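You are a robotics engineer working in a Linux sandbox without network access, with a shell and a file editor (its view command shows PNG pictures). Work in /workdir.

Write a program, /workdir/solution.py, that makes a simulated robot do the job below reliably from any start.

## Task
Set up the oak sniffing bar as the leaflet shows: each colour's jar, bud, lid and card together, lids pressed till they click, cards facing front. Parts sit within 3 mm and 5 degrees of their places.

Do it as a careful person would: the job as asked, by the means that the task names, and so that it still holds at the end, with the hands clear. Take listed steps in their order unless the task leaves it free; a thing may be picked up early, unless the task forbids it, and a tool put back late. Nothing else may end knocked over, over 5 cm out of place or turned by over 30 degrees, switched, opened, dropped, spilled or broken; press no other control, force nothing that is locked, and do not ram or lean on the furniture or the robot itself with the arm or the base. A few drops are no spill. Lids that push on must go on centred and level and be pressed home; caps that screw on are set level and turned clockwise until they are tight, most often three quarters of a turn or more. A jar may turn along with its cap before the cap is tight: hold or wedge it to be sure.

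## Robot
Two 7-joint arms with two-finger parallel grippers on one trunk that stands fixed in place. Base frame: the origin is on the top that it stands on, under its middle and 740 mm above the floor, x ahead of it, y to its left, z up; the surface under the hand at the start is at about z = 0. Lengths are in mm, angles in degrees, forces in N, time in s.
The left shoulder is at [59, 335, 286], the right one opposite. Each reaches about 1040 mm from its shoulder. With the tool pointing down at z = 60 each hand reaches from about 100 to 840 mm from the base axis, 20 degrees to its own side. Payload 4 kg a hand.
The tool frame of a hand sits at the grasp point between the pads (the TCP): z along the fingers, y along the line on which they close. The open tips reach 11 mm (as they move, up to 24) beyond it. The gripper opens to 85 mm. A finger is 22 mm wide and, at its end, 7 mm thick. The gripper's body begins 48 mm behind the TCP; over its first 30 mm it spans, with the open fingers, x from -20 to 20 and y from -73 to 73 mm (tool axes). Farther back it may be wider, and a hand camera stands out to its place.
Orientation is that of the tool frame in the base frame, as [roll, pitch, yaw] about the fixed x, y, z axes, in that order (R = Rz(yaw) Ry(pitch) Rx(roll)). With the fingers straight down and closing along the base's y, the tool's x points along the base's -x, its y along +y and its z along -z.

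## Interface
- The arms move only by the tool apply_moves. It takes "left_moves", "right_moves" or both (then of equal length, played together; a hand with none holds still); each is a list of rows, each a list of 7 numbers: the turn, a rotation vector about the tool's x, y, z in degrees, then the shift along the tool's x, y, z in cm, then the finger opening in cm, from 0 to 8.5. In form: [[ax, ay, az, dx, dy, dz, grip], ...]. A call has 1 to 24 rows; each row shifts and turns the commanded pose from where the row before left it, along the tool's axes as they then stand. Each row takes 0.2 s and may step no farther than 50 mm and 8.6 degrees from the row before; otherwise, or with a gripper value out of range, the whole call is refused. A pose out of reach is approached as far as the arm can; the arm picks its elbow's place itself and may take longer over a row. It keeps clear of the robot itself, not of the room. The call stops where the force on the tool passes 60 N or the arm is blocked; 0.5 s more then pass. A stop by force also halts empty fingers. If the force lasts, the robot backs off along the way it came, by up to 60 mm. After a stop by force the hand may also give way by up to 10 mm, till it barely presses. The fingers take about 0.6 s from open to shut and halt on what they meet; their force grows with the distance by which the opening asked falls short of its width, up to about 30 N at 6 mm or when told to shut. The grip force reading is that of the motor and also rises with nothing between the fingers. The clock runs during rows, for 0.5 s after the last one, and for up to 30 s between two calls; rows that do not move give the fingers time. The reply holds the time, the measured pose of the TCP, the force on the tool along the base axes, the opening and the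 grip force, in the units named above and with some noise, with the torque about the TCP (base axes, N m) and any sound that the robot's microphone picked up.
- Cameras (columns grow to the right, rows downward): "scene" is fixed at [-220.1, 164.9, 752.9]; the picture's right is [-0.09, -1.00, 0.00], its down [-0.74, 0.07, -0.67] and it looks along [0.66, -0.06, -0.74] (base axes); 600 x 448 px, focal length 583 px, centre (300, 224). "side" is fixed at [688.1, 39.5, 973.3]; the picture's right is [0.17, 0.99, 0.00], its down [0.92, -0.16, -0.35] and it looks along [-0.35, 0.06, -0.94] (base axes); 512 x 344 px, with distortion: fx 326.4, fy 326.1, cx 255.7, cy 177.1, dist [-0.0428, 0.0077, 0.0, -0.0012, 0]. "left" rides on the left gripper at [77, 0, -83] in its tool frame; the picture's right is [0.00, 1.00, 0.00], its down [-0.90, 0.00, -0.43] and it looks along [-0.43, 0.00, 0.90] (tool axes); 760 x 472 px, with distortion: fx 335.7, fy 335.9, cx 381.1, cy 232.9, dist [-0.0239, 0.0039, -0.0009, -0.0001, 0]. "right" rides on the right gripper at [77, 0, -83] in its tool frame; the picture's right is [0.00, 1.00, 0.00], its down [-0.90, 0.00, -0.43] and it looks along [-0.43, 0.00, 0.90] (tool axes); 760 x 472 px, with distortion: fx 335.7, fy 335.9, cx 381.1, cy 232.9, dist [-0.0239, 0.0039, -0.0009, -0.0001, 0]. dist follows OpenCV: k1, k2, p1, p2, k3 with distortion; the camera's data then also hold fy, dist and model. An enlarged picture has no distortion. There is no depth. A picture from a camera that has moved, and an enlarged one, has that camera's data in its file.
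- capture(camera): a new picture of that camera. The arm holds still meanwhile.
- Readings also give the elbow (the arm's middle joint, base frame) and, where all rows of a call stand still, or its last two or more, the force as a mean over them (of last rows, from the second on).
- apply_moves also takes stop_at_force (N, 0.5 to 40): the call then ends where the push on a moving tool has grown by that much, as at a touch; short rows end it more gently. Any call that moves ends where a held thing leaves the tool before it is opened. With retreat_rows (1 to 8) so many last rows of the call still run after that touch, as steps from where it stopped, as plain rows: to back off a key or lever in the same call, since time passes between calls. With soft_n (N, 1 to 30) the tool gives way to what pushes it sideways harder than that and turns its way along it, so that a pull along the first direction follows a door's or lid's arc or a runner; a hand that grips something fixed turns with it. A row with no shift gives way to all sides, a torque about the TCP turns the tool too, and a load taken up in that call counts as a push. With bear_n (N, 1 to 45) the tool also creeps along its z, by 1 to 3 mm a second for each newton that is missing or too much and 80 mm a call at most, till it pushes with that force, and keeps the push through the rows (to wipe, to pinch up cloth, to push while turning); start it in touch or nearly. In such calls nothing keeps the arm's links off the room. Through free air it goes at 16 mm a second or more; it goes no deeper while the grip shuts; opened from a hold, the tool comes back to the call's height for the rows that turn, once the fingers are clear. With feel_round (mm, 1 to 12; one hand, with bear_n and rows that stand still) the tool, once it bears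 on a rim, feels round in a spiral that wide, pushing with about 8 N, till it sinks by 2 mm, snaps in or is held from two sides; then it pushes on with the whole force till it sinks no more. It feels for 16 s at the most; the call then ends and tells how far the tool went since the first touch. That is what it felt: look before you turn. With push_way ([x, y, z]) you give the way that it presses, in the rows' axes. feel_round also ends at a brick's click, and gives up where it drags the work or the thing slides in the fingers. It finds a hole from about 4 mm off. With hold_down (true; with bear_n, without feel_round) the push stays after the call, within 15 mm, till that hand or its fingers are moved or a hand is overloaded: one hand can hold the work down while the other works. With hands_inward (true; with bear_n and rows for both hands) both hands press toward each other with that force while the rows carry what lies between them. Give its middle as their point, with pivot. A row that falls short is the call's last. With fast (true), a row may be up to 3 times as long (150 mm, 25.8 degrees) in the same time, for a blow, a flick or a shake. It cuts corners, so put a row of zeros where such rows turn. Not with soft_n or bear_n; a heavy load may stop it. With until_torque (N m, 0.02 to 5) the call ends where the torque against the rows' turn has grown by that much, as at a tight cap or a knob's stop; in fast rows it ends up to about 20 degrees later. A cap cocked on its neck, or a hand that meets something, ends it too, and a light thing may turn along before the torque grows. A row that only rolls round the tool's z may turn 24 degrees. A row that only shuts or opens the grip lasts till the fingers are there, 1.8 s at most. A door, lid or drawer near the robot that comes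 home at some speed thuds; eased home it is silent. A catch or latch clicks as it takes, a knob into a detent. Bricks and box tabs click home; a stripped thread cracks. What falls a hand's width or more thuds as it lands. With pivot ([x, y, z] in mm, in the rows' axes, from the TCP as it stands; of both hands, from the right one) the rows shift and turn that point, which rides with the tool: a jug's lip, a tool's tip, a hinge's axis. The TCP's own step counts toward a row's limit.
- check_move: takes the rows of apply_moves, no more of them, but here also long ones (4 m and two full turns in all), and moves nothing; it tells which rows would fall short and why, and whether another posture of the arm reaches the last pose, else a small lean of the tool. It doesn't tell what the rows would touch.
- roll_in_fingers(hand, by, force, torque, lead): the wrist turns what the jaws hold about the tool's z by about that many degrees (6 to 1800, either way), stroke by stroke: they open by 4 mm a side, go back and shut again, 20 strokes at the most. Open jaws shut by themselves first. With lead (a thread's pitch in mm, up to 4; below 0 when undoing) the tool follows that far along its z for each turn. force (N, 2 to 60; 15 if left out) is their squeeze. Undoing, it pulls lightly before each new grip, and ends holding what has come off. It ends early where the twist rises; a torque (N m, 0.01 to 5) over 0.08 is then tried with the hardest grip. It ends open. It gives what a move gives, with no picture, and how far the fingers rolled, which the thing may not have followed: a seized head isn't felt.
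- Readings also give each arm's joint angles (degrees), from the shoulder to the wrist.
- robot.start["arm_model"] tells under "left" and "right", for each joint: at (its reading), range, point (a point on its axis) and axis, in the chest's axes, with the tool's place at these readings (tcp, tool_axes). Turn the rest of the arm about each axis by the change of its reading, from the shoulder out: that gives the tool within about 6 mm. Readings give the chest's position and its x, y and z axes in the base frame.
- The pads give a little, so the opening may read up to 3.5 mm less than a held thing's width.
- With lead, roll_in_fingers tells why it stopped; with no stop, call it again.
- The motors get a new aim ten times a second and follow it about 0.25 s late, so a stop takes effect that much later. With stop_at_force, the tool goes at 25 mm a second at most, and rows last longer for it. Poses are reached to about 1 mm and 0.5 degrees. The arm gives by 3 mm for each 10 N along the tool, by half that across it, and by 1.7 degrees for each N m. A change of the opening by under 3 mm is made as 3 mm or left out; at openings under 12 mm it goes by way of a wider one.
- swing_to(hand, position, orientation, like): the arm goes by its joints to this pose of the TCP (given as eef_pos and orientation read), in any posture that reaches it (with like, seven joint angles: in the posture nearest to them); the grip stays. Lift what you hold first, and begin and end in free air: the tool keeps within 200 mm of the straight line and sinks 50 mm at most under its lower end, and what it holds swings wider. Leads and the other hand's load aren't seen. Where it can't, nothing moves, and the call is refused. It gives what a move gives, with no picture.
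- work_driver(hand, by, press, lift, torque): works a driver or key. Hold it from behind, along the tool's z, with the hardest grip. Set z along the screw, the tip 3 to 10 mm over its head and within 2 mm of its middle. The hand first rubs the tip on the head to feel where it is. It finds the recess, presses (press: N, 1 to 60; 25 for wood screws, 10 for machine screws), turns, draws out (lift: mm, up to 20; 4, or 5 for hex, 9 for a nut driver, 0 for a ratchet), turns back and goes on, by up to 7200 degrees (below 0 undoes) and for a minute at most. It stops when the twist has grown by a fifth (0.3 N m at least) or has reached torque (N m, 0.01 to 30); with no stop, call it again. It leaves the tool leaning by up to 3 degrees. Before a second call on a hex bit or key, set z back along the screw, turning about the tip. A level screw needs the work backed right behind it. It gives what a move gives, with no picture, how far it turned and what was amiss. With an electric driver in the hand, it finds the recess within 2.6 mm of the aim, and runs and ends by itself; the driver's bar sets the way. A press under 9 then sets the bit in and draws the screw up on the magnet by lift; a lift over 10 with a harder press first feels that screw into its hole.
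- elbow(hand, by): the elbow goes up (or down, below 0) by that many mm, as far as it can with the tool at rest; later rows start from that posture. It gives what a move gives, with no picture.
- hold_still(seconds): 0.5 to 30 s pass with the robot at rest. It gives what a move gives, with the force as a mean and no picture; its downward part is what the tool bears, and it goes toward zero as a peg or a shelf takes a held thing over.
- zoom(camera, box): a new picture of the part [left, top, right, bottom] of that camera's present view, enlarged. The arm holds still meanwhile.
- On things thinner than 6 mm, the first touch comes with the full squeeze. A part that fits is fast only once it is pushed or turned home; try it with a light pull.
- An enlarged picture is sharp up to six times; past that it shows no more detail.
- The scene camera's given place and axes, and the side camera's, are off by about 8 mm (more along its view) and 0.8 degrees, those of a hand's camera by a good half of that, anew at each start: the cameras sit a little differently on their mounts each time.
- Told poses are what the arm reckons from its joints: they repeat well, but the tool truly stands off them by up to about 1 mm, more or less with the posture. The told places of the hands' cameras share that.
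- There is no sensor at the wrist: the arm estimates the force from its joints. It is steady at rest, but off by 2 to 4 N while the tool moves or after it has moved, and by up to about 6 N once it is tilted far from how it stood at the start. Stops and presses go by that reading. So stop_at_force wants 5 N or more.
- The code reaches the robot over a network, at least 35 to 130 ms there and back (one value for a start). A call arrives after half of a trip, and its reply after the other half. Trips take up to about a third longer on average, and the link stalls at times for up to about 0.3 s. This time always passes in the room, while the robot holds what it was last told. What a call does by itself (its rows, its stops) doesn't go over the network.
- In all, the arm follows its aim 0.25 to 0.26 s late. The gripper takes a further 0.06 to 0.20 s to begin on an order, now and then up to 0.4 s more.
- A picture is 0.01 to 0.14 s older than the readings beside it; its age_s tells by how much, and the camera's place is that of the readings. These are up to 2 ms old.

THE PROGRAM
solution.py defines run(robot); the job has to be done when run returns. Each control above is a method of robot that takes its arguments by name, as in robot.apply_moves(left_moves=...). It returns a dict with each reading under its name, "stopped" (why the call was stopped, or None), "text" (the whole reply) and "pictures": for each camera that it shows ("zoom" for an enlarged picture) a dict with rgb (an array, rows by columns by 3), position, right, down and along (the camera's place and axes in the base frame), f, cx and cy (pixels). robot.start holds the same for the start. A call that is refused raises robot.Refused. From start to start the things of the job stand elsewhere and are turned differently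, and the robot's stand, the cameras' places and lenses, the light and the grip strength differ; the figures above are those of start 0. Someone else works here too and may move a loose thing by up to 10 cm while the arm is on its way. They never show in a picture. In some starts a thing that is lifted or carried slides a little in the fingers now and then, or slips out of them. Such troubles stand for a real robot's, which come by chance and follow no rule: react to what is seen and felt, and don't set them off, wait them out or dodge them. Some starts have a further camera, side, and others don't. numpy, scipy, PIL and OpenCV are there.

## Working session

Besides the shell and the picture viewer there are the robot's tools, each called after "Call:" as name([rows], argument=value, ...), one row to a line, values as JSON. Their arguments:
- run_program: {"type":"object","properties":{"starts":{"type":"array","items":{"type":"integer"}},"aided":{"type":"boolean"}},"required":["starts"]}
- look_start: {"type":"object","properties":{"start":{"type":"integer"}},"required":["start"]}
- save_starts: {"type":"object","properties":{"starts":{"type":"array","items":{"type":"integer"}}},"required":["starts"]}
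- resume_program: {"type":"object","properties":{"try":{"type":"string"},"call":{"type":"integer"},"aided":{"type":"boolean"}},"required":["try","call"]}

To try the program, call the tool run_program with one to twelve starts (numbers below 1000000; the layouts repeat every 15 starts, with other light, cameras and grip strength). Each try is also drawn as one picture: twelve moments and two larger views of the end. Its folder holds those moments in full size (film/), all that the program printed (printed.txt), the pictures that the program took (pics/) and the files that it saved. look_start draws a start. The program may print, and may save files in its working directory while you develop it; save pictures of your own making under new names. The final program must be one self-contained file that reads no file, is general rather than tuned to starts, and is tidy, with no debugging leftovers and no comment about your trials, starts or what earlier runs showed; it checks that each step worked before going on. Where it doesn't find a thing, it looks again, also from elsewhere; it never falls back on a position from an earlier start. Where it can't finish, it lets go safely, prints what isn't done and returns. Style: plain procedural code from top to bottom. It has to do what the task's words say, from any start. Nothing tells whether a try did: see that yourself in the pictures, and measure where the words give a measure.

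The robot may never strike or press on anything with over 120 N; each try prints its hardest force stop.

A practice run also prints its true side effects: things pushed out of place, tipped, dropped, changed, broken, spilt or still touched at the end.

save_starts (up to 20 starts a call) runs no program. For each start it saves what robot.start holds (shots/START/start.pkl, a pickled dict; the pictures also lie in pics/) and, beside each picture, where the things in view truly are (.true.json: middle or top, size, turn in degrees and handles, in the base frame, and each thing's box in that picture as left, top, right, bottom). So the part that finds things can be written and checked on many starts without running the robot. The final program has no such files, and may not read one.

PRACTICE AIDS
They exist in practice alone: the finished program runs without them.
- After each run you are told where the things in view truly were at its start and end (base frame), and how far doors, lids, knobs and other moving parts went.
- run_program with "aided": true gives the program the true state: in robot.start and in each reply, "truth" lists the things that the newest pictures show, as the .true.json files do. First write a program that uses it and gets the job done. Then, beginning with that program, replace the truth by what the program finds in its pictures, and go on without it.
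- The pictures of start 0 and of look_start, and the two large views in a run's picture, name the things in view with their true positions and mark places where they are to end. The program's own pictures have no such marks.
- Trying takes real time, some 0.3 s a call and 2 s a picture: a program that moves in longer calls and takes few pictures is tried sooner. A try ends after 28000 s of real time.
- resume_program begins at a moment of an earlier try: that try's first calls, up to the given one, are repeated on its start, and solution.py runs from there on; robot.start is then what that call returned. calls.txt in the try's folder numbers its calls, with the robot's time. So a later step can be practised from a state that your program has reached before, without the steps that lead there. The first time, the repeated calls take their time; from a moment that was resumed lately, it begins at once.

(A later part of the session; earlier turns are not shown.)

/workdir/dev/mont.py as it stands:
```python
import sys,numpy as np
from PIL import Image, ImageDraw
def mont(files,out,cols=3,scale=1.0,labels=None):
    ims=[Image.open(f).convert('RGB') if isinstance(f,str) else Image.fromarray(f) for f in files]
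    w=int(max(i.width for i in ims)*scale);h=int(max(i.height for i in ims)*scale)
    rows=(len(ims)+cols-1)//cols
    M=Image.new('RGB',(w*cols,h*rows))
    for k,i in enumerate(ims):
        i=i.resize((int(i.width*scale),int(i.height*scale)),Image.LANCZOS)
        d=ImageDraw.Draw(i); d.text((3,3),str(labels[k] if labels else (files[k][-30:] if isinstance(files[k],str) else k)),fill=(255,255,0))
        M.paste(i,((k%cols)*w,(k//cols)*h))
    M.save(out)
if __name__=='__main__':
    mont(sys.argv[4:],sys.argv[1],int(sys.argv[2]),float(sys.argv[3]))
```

View /workdir/dev/m1.png

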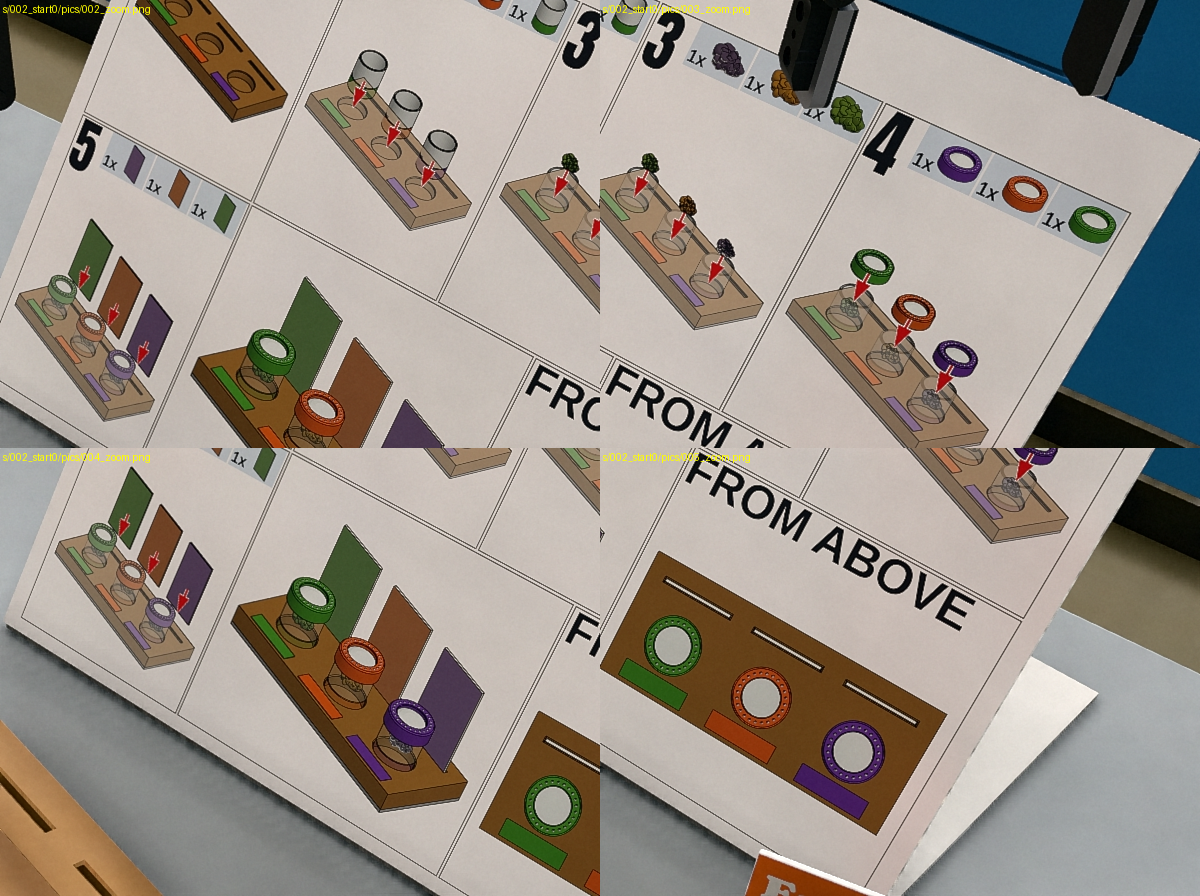

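View /workdir/dev/m2.png

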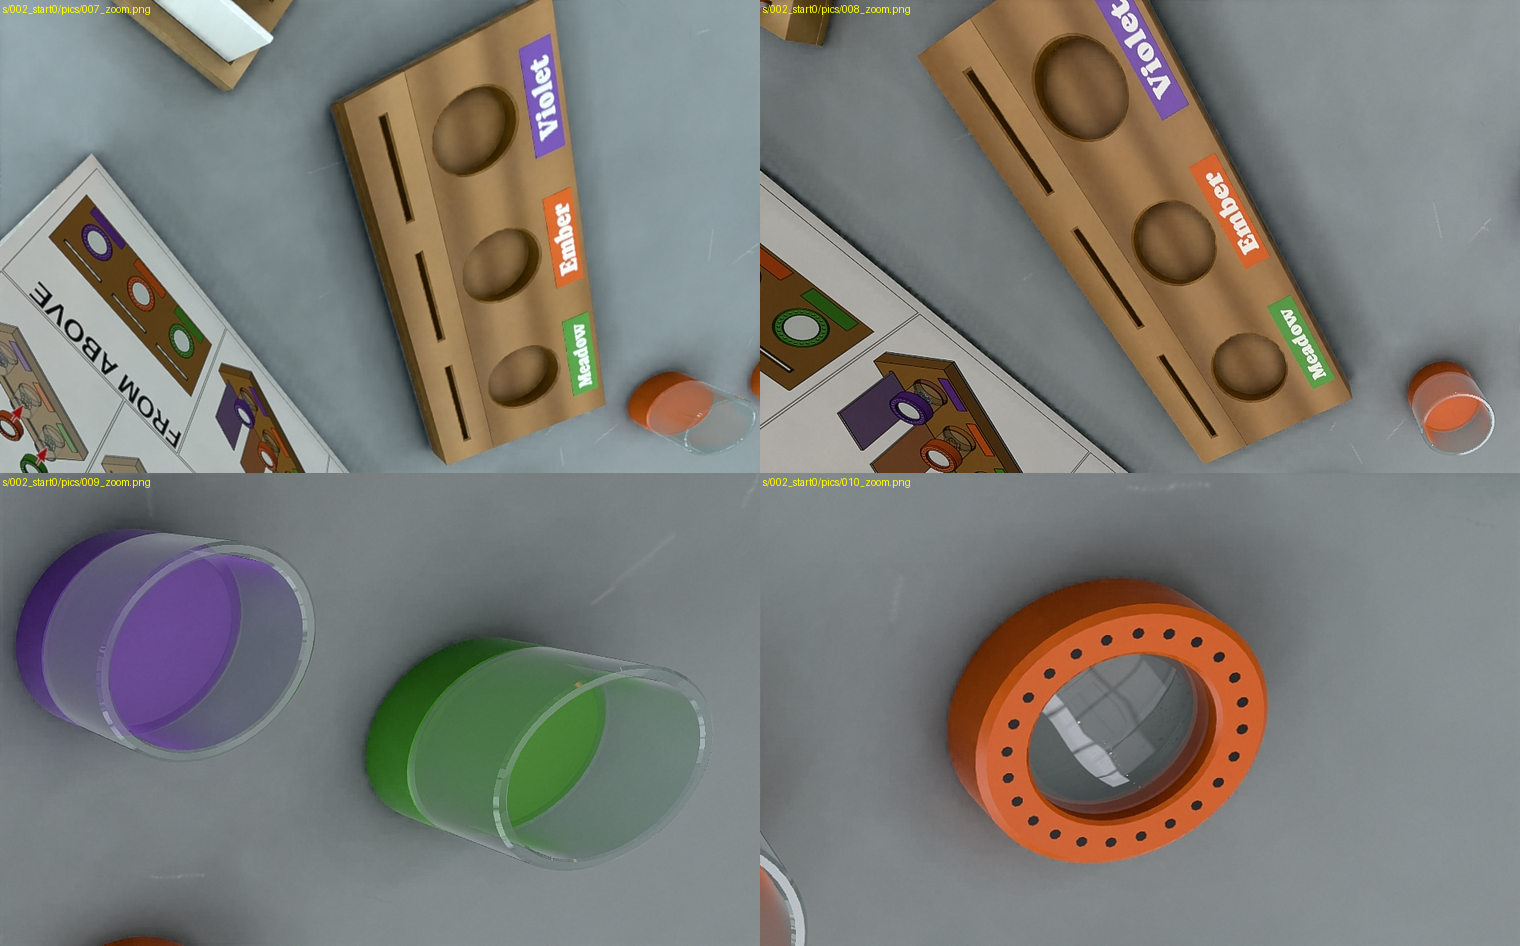

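View /workdir/runs/002_start0/film.png

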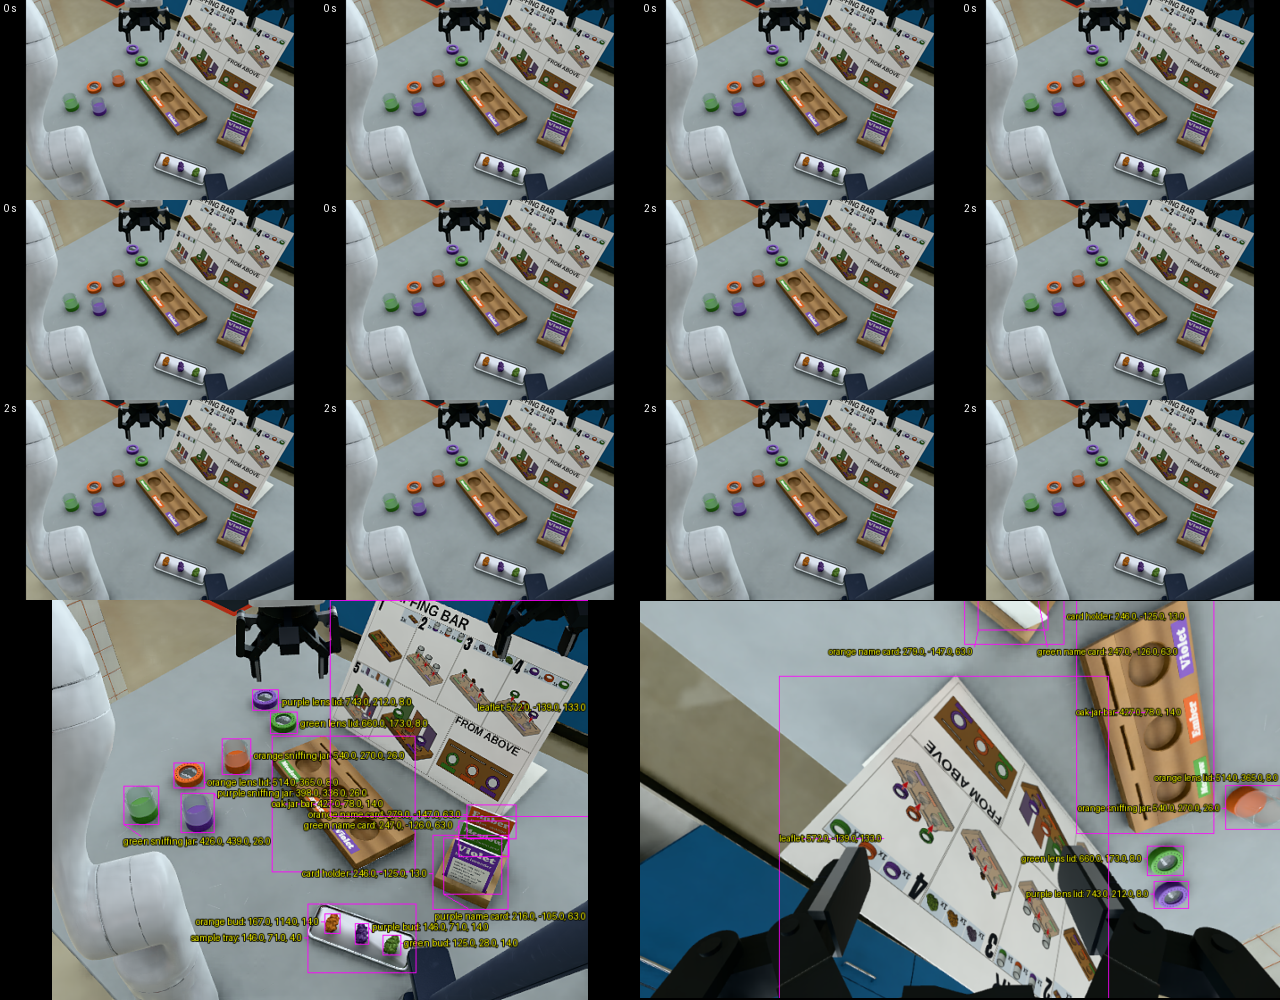

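```bash
cd /workdir; cat > solution.py <<'E'
import numpy as np, pickle
def proj(p,P):
    d=np.array(P,float)-p['position']
    return np.array([p['cx']+p['f']*d@p['right']/(d@p['along']),p['cy']+p['f']*d@p['down']/(d@p['along'])]),d@p['along']
def run(robot):
    s=robot.start
    for cam in ('scene','side'):
        p=s['pictures'][cam]
        H,W=p['rgb'].shape[:2]
        for P,r in ((np.array(s['left_eef_pos'])+[0,0,100],170),(np.array(s['right_eef_pos'])+[0,0,100],170),([0,0,80],130)):
            c,z=proj(p,P); h=r*p['f']/z
            box=[max(0,c[0]-h),max(0,c[1]-h),min(W,c[0]+h),min(H,c[1]+h)]
            try: robot.zoom(camera=cam,box=[int(b) for b in box])
            except robot.Refused as e: print(e)
E
```

```text
(no output)
```

Call:
run_program(starts=[14,6])

```text
start 14: the program ran to its end; ended at 1 s after 6 calls; force stops 0; side effects: none; picture: runs/003_start14/film.png
truly, at the start (base frame, mm): oak jar bar middle [371.0, -55.0, 14.0], turned -30.0 degrees; green sniffing jar middle [71.0, -68.0, 26.0], turned -7.0 degrees; green bud middle [440.0, -396.0, 14.0], turned 36.0 degrees; green name card middle [592.0, -254.0, 63.0], turned -31.0 degrees; orange sniffing jar middle [188.0, 78.0, 26.0], turned -66.0 degrees; orange bud middle [372.0, -329.0, 14.0], turned 50.0 degrees; orange name card middle [611.0, -222.0, 63.0], turned -31.0 degrees; purple sniffing jar middle [126.0, -13.0, 26.0], turned -45.0 degrees; purple bud middle [406.0, -363.0, 14.0], turned 64.0 degrees; purple name card middle [572.0, -287.0, 63.0], turned -31.0 degrees; green lens lid middle [273.0, 157.0, 8.0], turned -43.0 degrees; orange lens lid middle [60.0, 125.0, 8.0], turned -74.0 degrees; purple lens lid middle [155.0, 179.0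, 8.0], turned -69.0 degrees; leaflet middle [567.0, 105.0, 133.0], turned -40.0 degrees; sample tray middle [406.0, -363.0, 4.0], turned -44.0 degrees; card holder middle [591.0, -255.0, 13.0], turned -31.0 degrees
truly, at the end (base frame, mm): oak jar bar middle [371.0, -55.0, 14.0], turned -30.0 degrees; green sniffing jar middle [71.0, -68.0, 26.0], turned -7.0 degrees; green bud middle [440.0, -396.0, 14.0], turned 36.0 degrees; green name card middle [592.0, -254.0, 63.0], turned -31.0 degrees; orange sniffing jar middle [188.0, 78.0, 26.0], turned -66.0 degrees; orange bud middle [372.0, -329.0, 14.0], turned 50.0 degrees; orange name card middle [611.0, -222.0, 63.0], turned -31.0 degrees; purple sniffing jar middle [126.0, -13.0, 26.0], turned -45.0 degrees; purple bud middle [406.0, -363.0, 14.0], turned 64.0 degrees; purple name card middle [572.0, -287.0, 63.0], turned -31.0 degrees; green lens lid middle [273.0, 157.0, 8.0], turned -43.0 degrees; orange lens lid middle [60.0, 125.0, 8.0], turned -74.0 degrees; purple lens lid middle [155.0, 179.0, 8.0], turned -69.0 degrees; leaflet middle [567.0, 105.0, 133.0], turned -40.0 degrees; sample tray middle [406.0, -363.0, 4.0], turned -44.0 degrees; card holder middle [591.0, -255.0, 13.0], turned -31.0 degrees

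start 6: the program ran to its end; ended at 1 s after 6 calls; force stops 0; side effects: none; picture: runs/003_start6/film.png
truly, at the start (base frame, mm): oak jar bar middle [342.0, -66.0, 14.0], turned -50.0 degrees; green sniffing jar middle [16.0, 133.0, 26.0], turned -60.0 degrees; green bud middle [423.0, -354.0, 14.0], turned 38.0 degrees; green name card middle [567.0, -270.0, 63.0], turned -58.0 degrees; orange sniffing jar middle [141.0, 97.0, 26.0], turned -78.0 degrees; orange bud middle [352.0, -290.0, 14.0], turned 52.0 degrees; orange name card middle [599.0, -249.0, 63.0], turned -58.0 degrees; purple sniffing jar middle [77.0, -125.0, 26.0], turned -6.0 degrees; purple bud middle [387.0, -322.0, 14.0], turned 66.0 degrees; purple name card middle [535.0, -290.0, 63.0], turned -58.0 degrees; green lens lid middle [303.0, 240.0, 8.0], turned -63.0 degrees; orange lens lid middle [213.0, 181.0, 8.0], turned -69.0 degrees; purple lens lid middle [182.0, 319.0, 8.0], turned -29.0 degrees; leaflet middle [550.0, 85.0, 133.0], turned -36.0 degrees; sample tray middle [387.0, -322.0, 4.0], turned -42.0 degrees; card holder middle [566.0, -270.0, 13.0], turned -58.0 degrees
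truly, at the end (base frame, mm): oak jar bar middle [342.0, -66.0, 14.0], turned -50.0 degrees; green sniffing jar middle [16.0, 133.0, 26.0], turned -60.0 degrees; green bud middle [423.0, -354.0, 14.0], turned 38.0 degrees; green name card middle [567.0, -270.0, 63.0], turned -58.0 degrees; orange sniffing jar middle [141.0, 97.0, 26.0], turned -78.0 degrees; orange bud middle [352.0, -290.0, 14.0], turned 52.0 degrees; orange name card middle [599.0, -249.0, 63.0], turned -58.0 degrees; purple sniffing jar middle [77.0, -125.0, 26.0], turned -6.0 degrees; purple bud middle [387.0, -322.0, 14.0], turned 66.0 degrees; purple name card middle [535.0, -290.0, 63.0], turned -58.0 degrees; green lens lid middle [303.0, 240.0, 8.0], turned -63.0 degrees; orange lens lid middle [213.0, 181.0, 8.0], turned -69.0 degrees; purple lens lid middle [182.0, 319.0, 8.0], turned -29.0 degrees; leaflet middle [550.0, 85.0, 133.0], turned -36.0 degrees; sample tray middle [387.0, -322.0, 4.0], turned -42.0 degrees; card holder middle [566.0, -270.0, 13.0], turned -58.0 degrees
```

```bash
cd /workdir; python3 dev/mont.py dev/m1.png 3 1 runs/003_start14/pics/00{1,2,3}_zoom.png runs/003_start6/pics/00{1,2,6}_zoom.png
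```

```text
(no output)
```

View /workdir/dev/m1.png

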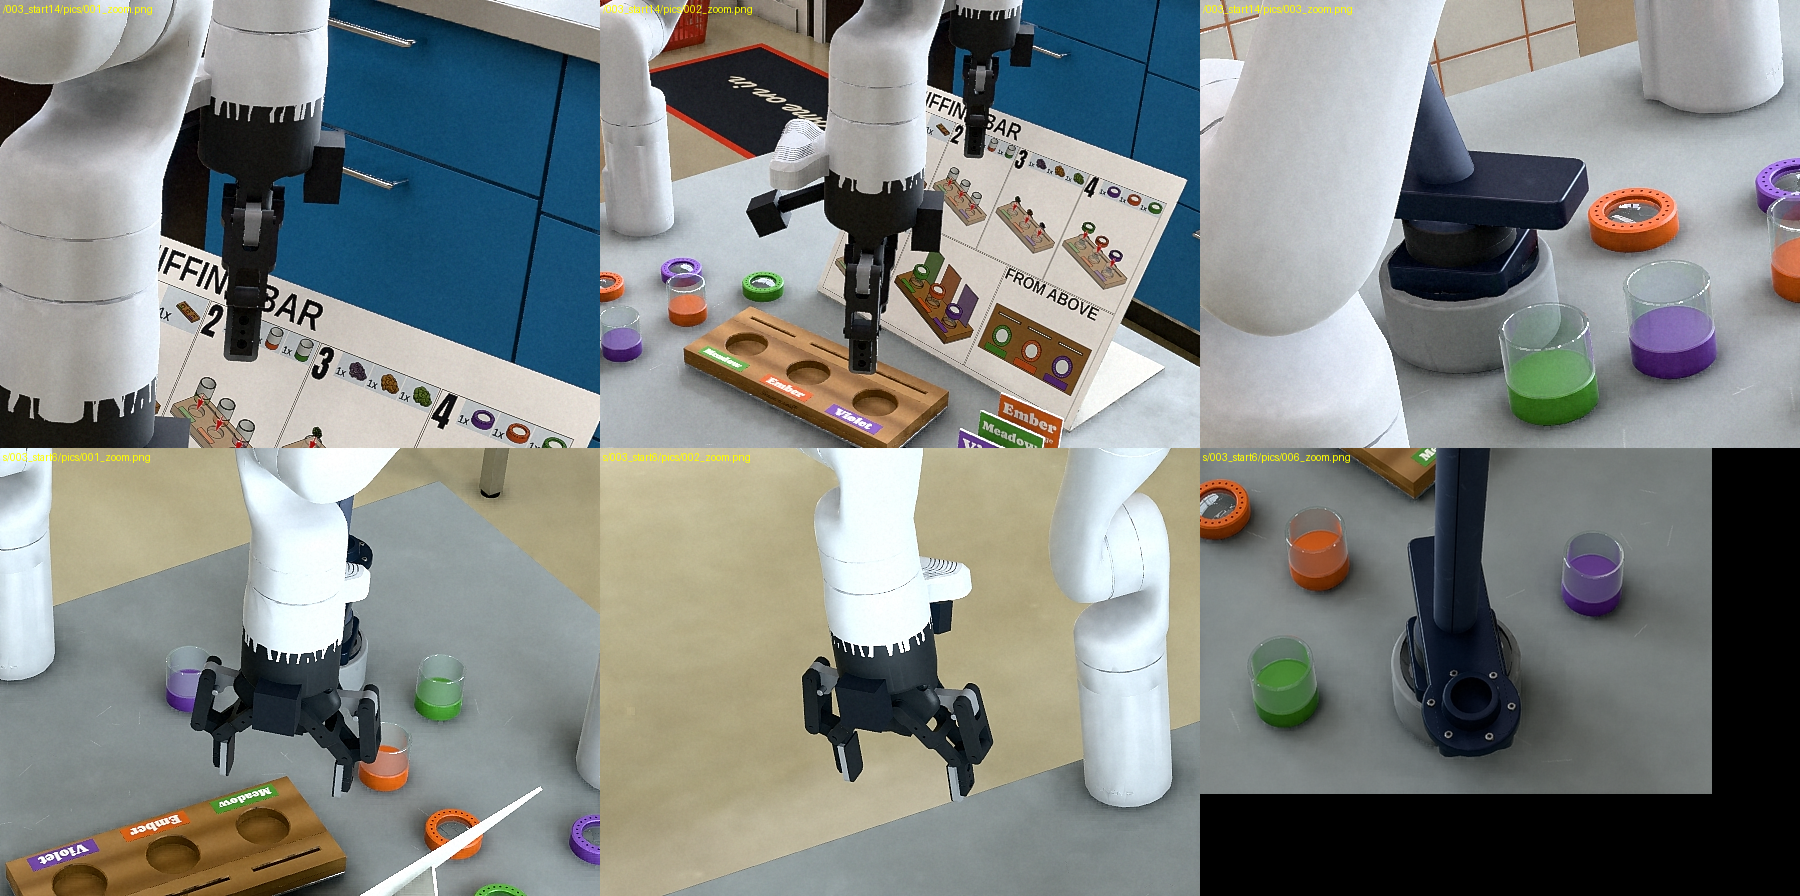

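```bash
cd /workdir; cat > solution.py <<'E'
import numpy as np, pickle, time
from scipy.spatial.transform import Rotation as Ro
def pose(r,h): return np.array(r[h+'_eef_pos'],float), Ro.from_euler('xyz',r[h+'_orientation'],degrees=True).as_matrix()
def down(yaw): return Ro.from_euler('z',yaw,degrees=True).as_matrix()@np.diag([-1.,1,-1])
def run(robot):
    s=robot.start
    T={t['name']:t for t in s['truth']}
    out=[]
    t0=time.time()
    for n,t in T.items():
        c=np.array(t['centre'])
        if not ('sniffing' in n or 'lid' in n or 'bud' in n): continue
        if np.hypot(*c[:2])>190 : continue
        z={'jar':45,'lid':23,'bud':30}[n.split()[-1]]
        for h in ('left','right'):
            p,R=pose(s,h)
            line=''
            for yaw in range(-180,180,30):
                R1=down(yaw)
                p1=np.array([c[0],c[1],200.]); p0=np.array([300,c[1],280.])
                rows=[[0,0,-yaw,*(R.T@(p0-p)/10),8.5],[0,0,0,*(R1.T@(p1-p0)/10),7],[0,0,0,0,0,(200-z)/10,7]]
                r=robot.check_move(**{h+'_moves':rows})
                out.append((n,h,yaw,c,r['text']))
                tx=r['text']
                line+=' %5s'%('ok' if 'short' not in tx else 'X' if 'no clear' in tx else 'other')
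            print(n,c[:2],h,line)
    print(time.time()-t0)
    pickle.dump(out,open('probe.pkl','wb'))
E
```

```text
(no output)
```

Call:
run_program(starts=[11,14,8], aided=true)

```text
start 11: the program ran to its end; ended at 7 s after 48 calls; force stops 0; side effects: none; picture: runs/004_start11/film.png
truly, at the start (base frame, mm): oak jar bar middle [350.0, -74.0, 14.0], turned -51.0 degrees; green sniffing jar middle [78.0, 55.0, 26.0], turned -20.0 degrees; green bud middle [479.0, -392.0, 14.0], turned 8.0 degrees; green name card middle [539.0, -210.0, 63.0], turned -46.0 degrees; orange sniffing jar middle [199.0, 56.0, 26.0], turned -47.0 degrees; orange bud middle [449.0, -300.0, 14.0], turned 22.0 degrees; orange name card middle [566.0, -183.0, 63.0], turned -46.0 degrees; purple sniffing jar middle [107.0, -86.0, 26.0], turned -36.0 degrees; purple bud middle [464.0, -346.0, 14.0], turned 36.0 degrees; purple name card middle [511.0, -237.0, 63.0], turned -46.0 degrees; green lens lid middle [295.0, 169.0, 8.0], turned -64.0 degrees; orange lens lid middle [126.0, 166.0, 8.0], turned -46.0 degrees; purple lens lid middle [201.0, 246.0, 8.0], turned -23.0 degrees; leaflet middle [576.0, 22.0, 133.0], turned -38.0 degrees; sample tray middle [463.0, -346.0, 4.0], turned -72.0 degrees; card holder middle [538.0, -211.0, 13.0], turned -46.0 degrees
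truly, at the end (base frame, mm): oak jar bar middle [350.0, -74.0, 14.0], turned -51.0 degrees; green sniffing jar middle [78.0, 55.0, 26.0], turned -20.0 degrees; green bud middle [479.0, -392.0, 14.0], turned 8.0 degrees; green name card middle [539.0, -210.0, 63.0], turned -46.0 degrees; orange sniffing jar middle [199.0, 56.0, 26.0], turned -47.0 degrees; orange bud middle [449.0, -300.0, 14.0], turned 22.0 degrees; orange name card middle [566.0, -183.0, 63.0], turned -46.0 degrees; purple sniffing jar middle [107.0, -86.0, 26.0], turned -36.0 degrees; purple bud middle [464.0, -346.0, 14.0], turned 36.0 degrees; purple name card middle [511.0, -237.0, 63.0], turned -46.0 degrees; green lens lid middle [295.0, 169.0, 8.0], turned -64.0 degrees; orange lens lid middle [126.0, 166.0, 8.0], turned -46.0 degrees; purple lens lid middle [201.0, 246.0, 8.0], turned -23.0 degrees; leaflet middle [576.0, 22.0, 133.0], turned -38.0 degrees; sample tray middle [463.0, -346.0, 4.0], turned -72.0 degrees; card holder middle [538.0, -211.0, 13.0], turned -46.0 degrees
green sniffing jar [78. 55.] left  other other other     X     X     X    ok     X    ok     X     X     X
green sniffing jar [78. 55.] right  other other other     X     X     X other     X other     X     X     X
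purple sniffing jar [107. -86.] left  other other other    ok    ok    ok    ok    ok    ok    ok    ok    ok
purple sniffing jar [107. -86.] right     ok    ok    ok    ok    ok    ok    ok    ok    ok other other other
9.914454936981201

start 14: the program ran to its end; ended at 7 s after 72 calls; force stops 0; side effects: none; picture: runs/004_start14/film.png
truly, at the start (base frame, mm): oak jar bar middle [371.0, -55.0, 14.0], turned -30.0 degrees; green sniffing jar middle [71.0, -68.0, 26.0], turned -7.0 degrees; green bud middle [440.0, -396.0, 14.0], turned 36.0 degrees; green name card middle [592.0, -254.0, 63.0], turned -31.0 degrees; orange sniffing jar middle [188.0, 78.0, 26.0], turned -66.0 degrees; orange bud middle [372.0, -329.0, 14.0], turned 50.0 degrees; orange name card middle [611.0, -222.0, 63.0], turned -31.0 degrees; purple sniffing jar middle [126.0, -13.0, 26.0], turned -45.0 degrees; purple bud middle [406.0, -363.0, 14.0], turned 64.0 degrees; purple name card middle [572.0, -287.0, 63.0], turned -31.0 degrees; green lens lid middle [273.0, 157.0, 8.0], turned -43.0 degrees; orange lens lid middle [60.0, 125.0, 8.0], turned -74.0 degrees; purple lens lid middle [155.0, 179.0, 8.0], turned -69.0 degrees; leaflet middle [567.0, 105.0, 133.0], turned -40.0 degrees; sample tray middle [406.0, -363.0, 4.0], turned -44.0 degrees; card holder middle [591.0, -255.0, 13.0], turned -31.0 degrees
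truly, at the end (base frame, mm): oak jar bar middle [371.0, -55.0, 14.0], turned -30.0 degrees; green sniffing jar middle [71.0, -68.0, 26.0], turned -7.0 degrees; green bud middle [440.0, -396.0, 14.0], turned 36.0 degrees; green name card middle [592.0, -254.0, 63.0], turned -31.0 degrees; orange sniffing jar middle [188.0, 78.0, 26.0], turned -66.0 degrees; orange bud middle [372.0, -329.0, 14.0], turned 50.0 degrees; orange name card middle [611.0, -222.0, 63.0], turned -31.0 degrees; purple sniffing jar middle [126.0, -13.0, 26.0], turned -45.0 degrees; purple bud middle [406.0, -363.0, 14.0], turned 64.0 degrees; purple name card middle [572.0, -287.0, 63.0], turned -31.0 degrees; green lens lid middle [273.0, 157.0, 8.0], turned -43.0 degrees; orange lens lid middle [60.0, 125.0, 8.0], turned -74.0 degrees; purple lens lid middle [155.0, 179.0, 8.0], turned -69.0 degrees; leaflet middle [567.0, 105.0, 133.0], turned -40.0 degrees; sample tray middle [406.0, -363.0, 4.0], turned -44.0 degrees; card holder middle [591.0, -255.0, 13.0], turned -31.0 degrees
green sniffing jar [ 71. -68.] left  other     X     X    ok    ok     X    ok     X     X    ok    ok    ok
green sniffing jar [ 71. -68.] right  other     X     X other other     X other     X     X    ok    ok    ok
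purple sniffing jar [126. -13.] left  other other other    ok    ok    ok    ok    ok    ok    ok    ok    ok
purple sniffing jar [126. -13.] right  other other other other other other other other    ok    ok    ok    ok
orange lens lid [ 60. 125.] left      X     X     X     X     X     X     X     X     X     X     X     X
orange lens lid [ 60. 125.] right  other other other other other other other other other    ok    ok    ok
13.419801712036133

start 8: the program ran to its end; ended at 4 s after 72 calls; force stops 0; side effects: none; picture: runs/004_start8/film.png
truly, at the start (base frame, mm): oak jar bar middle [292.0, -77.0, 14.0], turned -37.0 degrees; green sniffing jar middle [2.0, 148.0, 26.0], turned -65.0 degrees; green bud middle [388.0, -388.0, 14.0], turned 32.0 degrees; green name card middle [525.0, -196.0, 63.0], turned -51.0 degrees; orange sniffing jar middle [144.0, 124.0, 26.0], turned -32.0 degrees; orange bud middle [324.0, -317.0, 14.0], turned 46.0 degrees; orange name card middle [554.0, -172.0, 63.0], turned -51.0 degrees; purple sniffing jar middle [37.0, -88.0, 26.0], turned -38.0 degrees; purple bud middle [356.0, -353.0, 14.0], turned 60.0 degrees; purple name card middle [495.0, -219.0, 63.0], turned -51.0 degrees; green lens lid middle [234.0, 192.0, 8.0], turned -53.0 degrees; orange lens lid middle [64.0, 91.0, 8.0], turned -52.0 degrees; purple lens lid middle [75.0, 203.0, 8.0], turned -27.0 degrees; leaflet middle [520.0, 172.0, 133.0], turned -51.0 degrees; sample tray middle [356.0, -353.0, 4.0], turned -48.0 degrees; card holder middle [524.0, -196.0, 13.0], turned -51.0 degrees
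truly, at the end (base frame, mm): oak jar bar middle [292.0, -77.0, 14.0], turned -37.0 degrees; green sniffing jar middle [2.0, 148.0, 26.0], turned -65.0 degrees; green bud middle [388.0, -388.0, 14.0], turned 32.0 degrees; green name card middle [525.0, -196.0, 63.0], turned -51.0 degrees; orange sniffing jar middle [144.0, 124.0, 26.0], turned -32.0 degrees; orange bud middle [324.0, -317.0, 14.0], turned 46.0 degrees; orange name card middle [554.0, -172.0, 63.0], turned -51.0 degrees; purple sniffing jar middle [37.0, -88.0, 26.0], turned -38.0 degrees; purple bud middle [356.0, -353.0, 14.0], turned 60.0 degrees; purple name card middle [495.0, -219.0, 63.0], turned -51.0 degrees; green lens lid middle [234.0, 192.0, 8.0], turned -53.0 degrees; orange lens lid middle [64.0, 91.0, 8.0], turned -52.0 degrees; purple lens lid middle [75.0, 203.0, 8.0], turned -27.0 degrees; leaflet middle [520.0, 172.0, 133.0], turned -51.0 degrees; sample tray middle [356.0, -353.0, 4.0], turned -48.0 degrees; card holder middle [524.0, -196.0, 13.0], turned -51.0 degrees
green sniffing jar [  2. 148.] left      X     X     X     X     X     X     X     X     X     X     X     X
green sniffing jar [  2. 148.] right  other other other other other other other other other    ok    ok    ok
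purple sniffing jar [ 37. -88.] left      X     X     X    ok     X    ok     X     X     X    ok    ok    ok
purple sniffing jar [ 37. -88.] right      X     X other other     X other     X     X    ok    ok    ok    ok
orange lens lid [64. 91.] left  other other other    ok    ok    ok    ok    ok     X    ok    ok    ok
orange lens lid [64. 91.] right  other other other other other     X other other     X    ok    ok     X
13.314210414886475
```

```bash
cd /workdir; ls runs/004_start8; python3 - <<'E'
import pickle
o=pickle.load(open('runs/004_start8/probe.pkl','rb'))
for n,h,y,c,t in o:
    if (n.startswith('green') and y%60==0) or (n.startswith('purple') and h=='left'): print(n[:6],h,y,t[:330])
E
```

```text
calls.txt
film
film.png
pics
printed.txt
probe.pkl
solution.py
green  left -180 left hand would fall short: row 1, 2, 3 (row 1: joint 6, 7 at its end (1 is at the shoulder); short by 125.0 mm and 91.0 degrees; no clear posture reaches the last pose from here; it does with the tool turned by [15.0, 0.0, 0.0] degrees about the base axes)
green  left -120 left hand would fall short: row 1, 3 (row 1: joint 6, 7 at its end (1 is at the shoulder); short by 10.0 mm and 6.0 degrees; no clear posture reaches the last pose from here; it does with the tool turned by [14.0, 4.0, 0.0] degrees about the base axes)
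green  left -60 left hand would fall short: row 3 (row 3: joint 4, 7 at its end (1 is at the shoulder); short by 67.0 mm and 0.0 degrees; no clear posture reaches the last pose from here; it does with the tool turned by [13.0, 8.0, 0.0] degrees about the base axes)
green  left 0 left hand would fall short: row 3 (row 3: joint 4 at its end (1 is at the shoulder); short by 66.0 mm and 0.0 degrees; no clear posture reaches the last pose from here; it does with the tool turned by [11.0, 11.0, 0.0] degrees about the base axes)
green  left 60 left hand would fall short: row 3 (row 3: joint 4 at its end (1 is at the shoulder); short by 66.0 mm and 0.0 degrees; no clear posture reaches the last pose from here; it does with the tool turned by [14.0, 4.0, 0.0] degrees about the base axes)
green  left 120 left hand would fall short: row 3 (row 3: joint 4 at its end (1 is at the shoulder); short by 68.0 mm and 0.0 degrees; no clear posture reaches the last pose from here; it does with the tool turned by [8.0, -13.0, 0.0] degrees about the base axes)
green  right -180 right hand would fall short: row 1, 2, 3 (row 1: joint 6, 7 at its end (1 is at the shoulder); short by 411.0 mm and 128.0 degrees; another posture of the arm reaches the last pose)
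green  right -120 right hand would fall short: row 1, 2, 3 (row 1: joint 6, 7 at its end (1 is at the shoulder); short by 363.0 mm and 76.0 degrees; another posture of the arm reaches the last pose)
green  right -60 right hand would fall short: row 1, 2, 3 (row 1: joint 6, 7 at its end (1 is at the shoulder); short by 281.0 mm and 29.0 degrees; another posture of the arm reaches the last pose)
green  right 0 right hand would fall short: row 1, 2, 3 (row 1: joint 6, 7 at its end (1 is at the shoulder); short by 117.0 mm and 0.0 degrees; another posture of the arm reaches the last pose)
green  right 60 right hand would fall short: row 1, 2, 3 (row 1: the arm would meet the other arm; short by 14.0 mm and 1.0 degrees; another posture of the arm reaches the last pose)
green  right 120 every row is in reach
purple left -180 left hand would fall short: row 1, 2, 3 (row 1: joint 6, 7 at its end (1 is at the shoulder); short by 145.0 mm and 91.0 degrees; no clear posture reaches the last pose from here; it does with the tool turned by [21.0, 21.0, 0.0] degrees about the base axes)
purple left -150 left hand would fall short: row 1, 2, 3 (row 1: joint 6, 7 at its end (1 is at the shoulder); short by 104.0 mm and 54.0 degrees; no clear posture reaches the last pose from here; it does with the tool turned by [26.0, 15.0, 0.0] degrees about the base axes)
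purple left -120 left hand would fall short: row 1, 2, 3 (row 1: joint 6, 7 at its end (1 is at the shoulder); short by 33.0 mm and 15.0 degrees; no clear posture reaches the last pose from here; it does with the tool turned by [7.0, 13.0, 0.0] degrees about the base axes)
purple left -90 every row is in reach
purple left -60 left hand would fall short: row 3 (row 3: the arm would meet the robot's body; short by 103.0 mm and 0.0 degrees; no clear posture reaches the last pose from here; it does with the tool turned by [4.0, 14.0, 0.0] degrees about the base axes)
purple left -30 every row is in reach
purple left 0 left hand would fall short: row 3 (row 3: the arm would meet the robot's body; short by 17.0 mm and 0.0 degrees; no clear posture reaches the last pose from here; it does with the tool turned by [21.0, 21.0, 0.0] degrees about the base axes)
purple left 30 left hand would fall short: row 3 (row 3: the arm would meet the robot's body; short by 24.0 mm and 0.0 degrees; no clear posture reaches the last pose from here; it does with the tool turned by [26.0, 15.0, 0.0] degrees about the base axes)
purple left 60 left hand would fall short: row 3 (row 3: the arm would meet the robot's body; short by 12.0 mm and 0.0 degrees; no clear posture reaches the last pose from here; it does with the tool turned by [-4.0, 14.0, 0.0] degrees about the base axes)
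purple left 90 every row is in reach
purple left 120 every row is in reach
purple left 150 every row is in reach
```

```bash
cd /workdir; python3 - <<'E'
import pickle,numpy as np
np.set_printoptions(suppress=True,precision=1,linewidth=200)
for s in range(15):
    st=pickle.load(open(f'/workdir/shots/{s}/start.pkl','rb'))
    print(s,st['left_joint angles'],st['right_joint angles'],st['left_elbow'][2],st['right_elbow'][2],st['left_orientation'],st['right_orientation'], st['arm_model']['left']['point'][0],st['arm_model']['right']['point'][0])
E
```

```text
0 [-12.4, 23.7, -53.8, 91.6, 19.6, 74.7, 135.8] [-12.2, 13.8, -41.4, 91.0, 9.2, 78.7, 149.7] 673.1 695.2 [180.0, 0.0, -180.0] [-180.0, 0.0, -180.0] [60.0, 330.0, -128.3] [60.0, -330.0, -128.3]
1 [20.3, 22.5, -19.0, 72.6, 7.2, 86.1, 141.6] [-35.2, 29.7, -72.3, 81.9, 28.2, 88.4, 144.5] 675.0 654.0 [180.0, 0.0, -180.0] [180.0, 0.1, -180.0] [60.0, 330.0, -128.3] [60.0, -330.0, -128.3]
2 [19.3, 22.9, -19.3, 78.9, 7.5, 79.4, 141.4] [-48.5, 35.0, -87.2, 90.9, 35.0, 87.6, 140.3] 673.9 634.1 [180.0, 0.0, -180.0] [180.0, 0.1, -180.0] [60.0, 330.0, -128.3] [60.0, -330.0, -128.3]
3 [-1.4, 22.5, -40.0, 91.4, 15.2, 71.6, 138.8] [-30.6, 31.0, -67.4, 85.3, 28.7, 82.7, 142.5] 676.0 649.1 [179.9, 0.1, 179.9] [180.0, 0.0, -180.0] [60.0, 330.0, -128.3] [60.0, -330.0, -128.3]
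4 [37.9, 21.2, -9.8, 88.0, 3.8, 71.2, 131.7] [123.2, -35.8, 83.1, 91.6, 35.5, 92.8, 140.4] 679.1 631.2 [179.9, 0.0, -179.9] [180.0, -0.1, -179.8] [60.0, 330.0, -128.3] [60.0, -330.0, -128.3]
5 [27.1, 12.6, -15.6, 84.5, 3.4, 83.4, 137.3] [-55.7, 35.3, -92.3, 93.3, 35.3, 88.6, 141.9] 697.1 633.0 [180.0, 0.0, -180.0] [180.0, 0.0, -180.0] [60.0, 330.0, -128.3] [60.0, -330.0, -128.3]
6 [25.1, 26.7, -15.7, 79.3, 7.2, 75.0, 139.0] [42.9, 23.4, 68.9, 89.2, -22.0, 82.4, -152.7] 662.8 670.0 [180.0, 0.0, 180.0] [-180.0, 0.0, -180.0] [60.0, 330.0, -128.3] [60.0, -330.0, -128.3]
7 [2.3, 21.9, -37.7, 84.6, 13.5, 78.1, 139.3] [-9.3, 17.2, -45.1, 83.5, 12.2, 84.4, 144.3] 678.0 689.0 [180.0, 0.0, -180.0] [-179.9, -0.1, -179.9] [60.0, 330.0, -128.3] [60.0, -330.0, -128.3]
8 [15.6, 34.9, -25.2, 59.8, 14.1, 87.9, 142.8] [39.3, 23.5, 74.7, 88.6, -22.7, 85.3, -143.9] 631.9 669.3 [180.0, 0.0, 180.0] [-180.0, 0.0, 180.0] [60.0, 330.0, -128.3] [60.0, -330.0, -128.3]
9 [-1.8, 18.8, -38.7, 83.8, 11.8, 81.5, 142.8] [-30.9, 40.9, -68.1, 84.9, 38.1, 79.8, 141.1] 686.0 608.1 [180.0, 0.0, -179.9] [-180.0, 0.0, -180.0] [60.0, 330.0, -128.3] [60.0, -330.0, -128.3]
10 [14.3, 34.9, -27.4, 58.4, 15.2, 89.9, 142.6] [-55.4, 38.1, -93.9, 95.3, 37.8, 88.1, 138.8] 633.2 620.9 [-180.0, 0.0, 180.0] [179.7, 0.0, 179.7] [60.0, 330.0, -128.3] [60.0, -330.0, -128.3]
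11 [8.0, 21.4, -31.0, 82.4, 11.0, 79.2, 140.7] [129.5, -38.7, 84.7, 91.1, 38.6, 92.4, 135.7] 679.1 618.1 [180.0, 0.0, -180.0] [-180.0, 0.0, 180.0] [60.0, 330.0, -128.3] [60.0, -330.0, -128.3]
12 [31.9, 40.1, -5.2, 47.1, 3.3, 93.0, 144.3] [38.7, 29.9, 76.1, 89.4, -29.1, 83.7, -141.1] 608.0 648.0 [179.9, -0.1, -180.0] [-180.0, 0.0, -180.0] [60.0, 330.0, -128.3] [60.0, -330.0, -128.3]
13 [-0.9, 21.2, -39.4, 87.3, 13.6, 76.4, 140.1] [38.2, 33.5, 66.8, 86.7, -30.9, 80.3, -149.7] 680.2 634.3 [180.0, 0.0, -180.0] [180.0, 0.0, 180.0] [60.0, 330.0, -128.3] [60.0, -330.0, -128.3]
14 [12.2, 35.6, -28.7, 66.8, 16.5, 81.4, 141.3] [48.2, 29.1, 80.6, 96.2, -29.1, 80.0, -143.5] 630.1 651.0 [-180.0, 0.0, 180.0] [-180.0, 0.0, 180.0] [60.0, 330.0, -128.3] [60.0, -330.0, -128.3]
```

Call:
save_starts(starts=[15,30,16,31,17,1001,1002,1003,1004,1005,22,37,52,500000,999999])

```text
shots/15: start.pkl, pics/000_scene.true.json, pics/000_right.true.json, pics/000_left.true.json, pics/000_side.true.json
shots/30: start.pkl, pics/000_scene.true.json, pics/000_right.true.json, pics/000_left.true.json, pics/000_side.true.json
shots/16: start.pkl, pics/000_scene.true.json, pics/000_right.true.json, pics/000_left.true.json, pics/000_side.true.json
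shots/31: start.pkl, pics/000_scene.true.json, pics/000_right.true.json, pics/000_left.true.json, pics/000_side.true.json
shots/17: start.pkl, pics/000_scene.true.json, pics/000_right.true.json, pics/000_left.true.json, pics/000_side.true.json
shots/1001: start.pkl, pics/000_scene.true.json, pics/000_right.true.json, pics/000_left.true.json, pics/000_side.true.json
shots/1002: start.pkl, pics/000_scene.true.json, pics/000_right.true.json, pics/000_left.true.json, pics/000_side.true.json
shots/1003: start.pkl, pics/000_scene.true.json, pics/000_right.true.json, pics/000_left.true.json, pics/000_side.true.json
shots/1004: start.pkl, pics/000_scene.true.json, pics/000_right.true.json, pics/000_left.true.json, pics/000_side.true.json
shots/1005: start.pkl, pics/000_scene.true.json, pics/000_right.true.json, pics/000_left.true.json, pics/000_side.true.json
shots/22: start.pkl, pics/000_scene.true.json, pics/000_right.true.json, pics/000_left.true.json, pics/000_side.true.json
shots/37: start.pkl, pics/000_scene.true.json, pics/000_right.true.json, pics/000_left.true.json, pics/000_side.true.json
shots/52: start.pkl, pics/000_scene.true.json, pics/000_right.true.json, pics/000_left.true.json, pics/000_side.true.json
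shots/500000: start.pkl, pics/000_scene.true.json, pics/000_right.true.json, pics/000_left.true.json, pics/000_side.true.json
shots/999999: start.pkl, pics/000_scene.true.json, pics/000_right.true.json, pics/000_left.true.json, pics/000_side.true.json
```

```bash
cd /workdir; python3 - <<'E'
import pickle,numpy as np,json,glob
np.set_printoptions(suppress=True,precision=1,linewidth=200)
for s in [0,15,30,1005,1,16,31,7,22,37,52,500000,5,999999,9,1001,11]:
    st=pickle.load(open(f'/workdir/shots/{s}/start.pkl','rb'))
    T={}
    for f in glob.glob(f'/workdir/shots/{s}/pics/*.true.json'):
        for t in json.load(open(f))['things']: T[t['name']]=t
    p=st['pictures']
    print(s,s%15,len(p),st['right_joint angles'][::3],p['scene']['position'],p['left']['f'],p['left']['rgb'].shape[:2],T['oak jar bar']['centre'],T['oak jar bar']['yaw'],T['green sniffing jar']['centre'])
E
python3 dev/mont.py dev/m1.png 5 0.5 shots/{15,30,16,31,17,1001,1002,1003,1004,1005,22,37,52,500000,999999}/pics/000_right.png
```

```text
0 0 4 [-12.2, 91.0, 149.7] [-220.1  164.9  752.9] 335.7 (472, 760) [427.0, 78.0, 14.0] -153.0 [426.0, 439.0, 26.0]
15 0 4 [-18.8, 98.5, 140.9] [-180.4   52.   789.9] 335.7 (472, 760) [427.0, 78.0, 14.0] -153.0 [426.0, 439.0, 26.0]
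30 0 4 [-23.1, 80.0, 150.7] [-104.   119.5  841.7] 335.7 (472, 760) [427.0, 78.0, 14.0] -153.0 [426.0, 439.0, 26.0]
1005 0 4 [-17.1, 80.9, 146.8] [640.6 803.4 611.9] 335.7 (472, 760) [427.0, 78.0, 14.0] -153.0 [426.0, 439.0, 26.0]
1 1 4 [-35.2, 81.9, 144.5] [-178.4  143.3  889.5] 335.7 (472, 760) [340.0, -18.0, 14.0] -20.0 [48.0, 102.0, 26.0]
16 1 4 [39.7, 84.3, -144.7] [  678.8 -1382.4  1031.9] 335.7 (472, 760) [340.0, -18.0, 14.0] -20.0 [48.0, 102.0, 26.0]
31 1 4 [-43.0, 93.1, 133.1] [-165.7  189.3  883.5] 335.7 (472, 760) [340.0, -18.0, 14.0] -20.0 [48.0, 102.0, 26.0]
7 7 4 [-9.3, 83.5, 144.3] [ 750.1 -546.1  718.6] 335.7 (472, 760) [442.0, 55.0, 14.0] -76.0 [206.0, 356.0, 26.0]
22 7 4 [-33.2, 82.3, 137.9] [909.1 579.4 623.8] 335.7 (472, 760) [442.0, 55.0, 14.0] -76.0 [206.0, 356.0, 26.0]
37 7 4 [-33.2, 83.9, 139.1] [ 939.3 -234.   800.1] 335.7 (472, 760) [442.0, 55.0, 14.0] -76.0 [206.0, 356.0, 26.0]
52 7 4 [-26.1, 92.1, 148.5] [913.9 240.  847.9] 335.7 (472, 760) [442.0, 55.0, 14.0] -76.0 [206.0, 356.0, 26.0]
500000 5 4 [-54.6, 100.4, 137.2] [-510.1  172.  1037.1] 335.7 (472, 760) [322.0, -47.0, 14.0] -56.0 [20.0, 129.0, 26.0]
5 5 4 [-55.7, 93.3, 141.9] [-467.6  187.3 1070.5] 335.7 (472, 760) [322.0, -47.0, 14.0] -56.0 [20.0, 129.0, 26.0]
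999999 9 4 [-34.6, 80.7, 146.2] [  430.9 -1083.2   785.7] 335.7 (472, 760) [360.0, -47.0, 14.0] -48.0 [54.0, 110.0, 26.0]
9 9 4 [-30.9, 84.9, 141.1] [-196.2  154.4  866. ] 335.7 (472, 760) [360.0, -47.0, 14.0] -48.0 [54.0, 110.0, 26.0]
1001 11 4 [122.0, 95.4, 137.7] [-599.7  -64.5  954.6] 335.7 (472, 760) [350.0, -74.0, 14.0] -51.0 [78.0, 55.0, 26.0]
11 11 4 [129.5, 91.1, 135.7] [-526.6   41.  1018.6] 335.7 (472, 760) [350.0, -74.0, 14.0] -51.0 [78.0, 55.0, 26.0]
```

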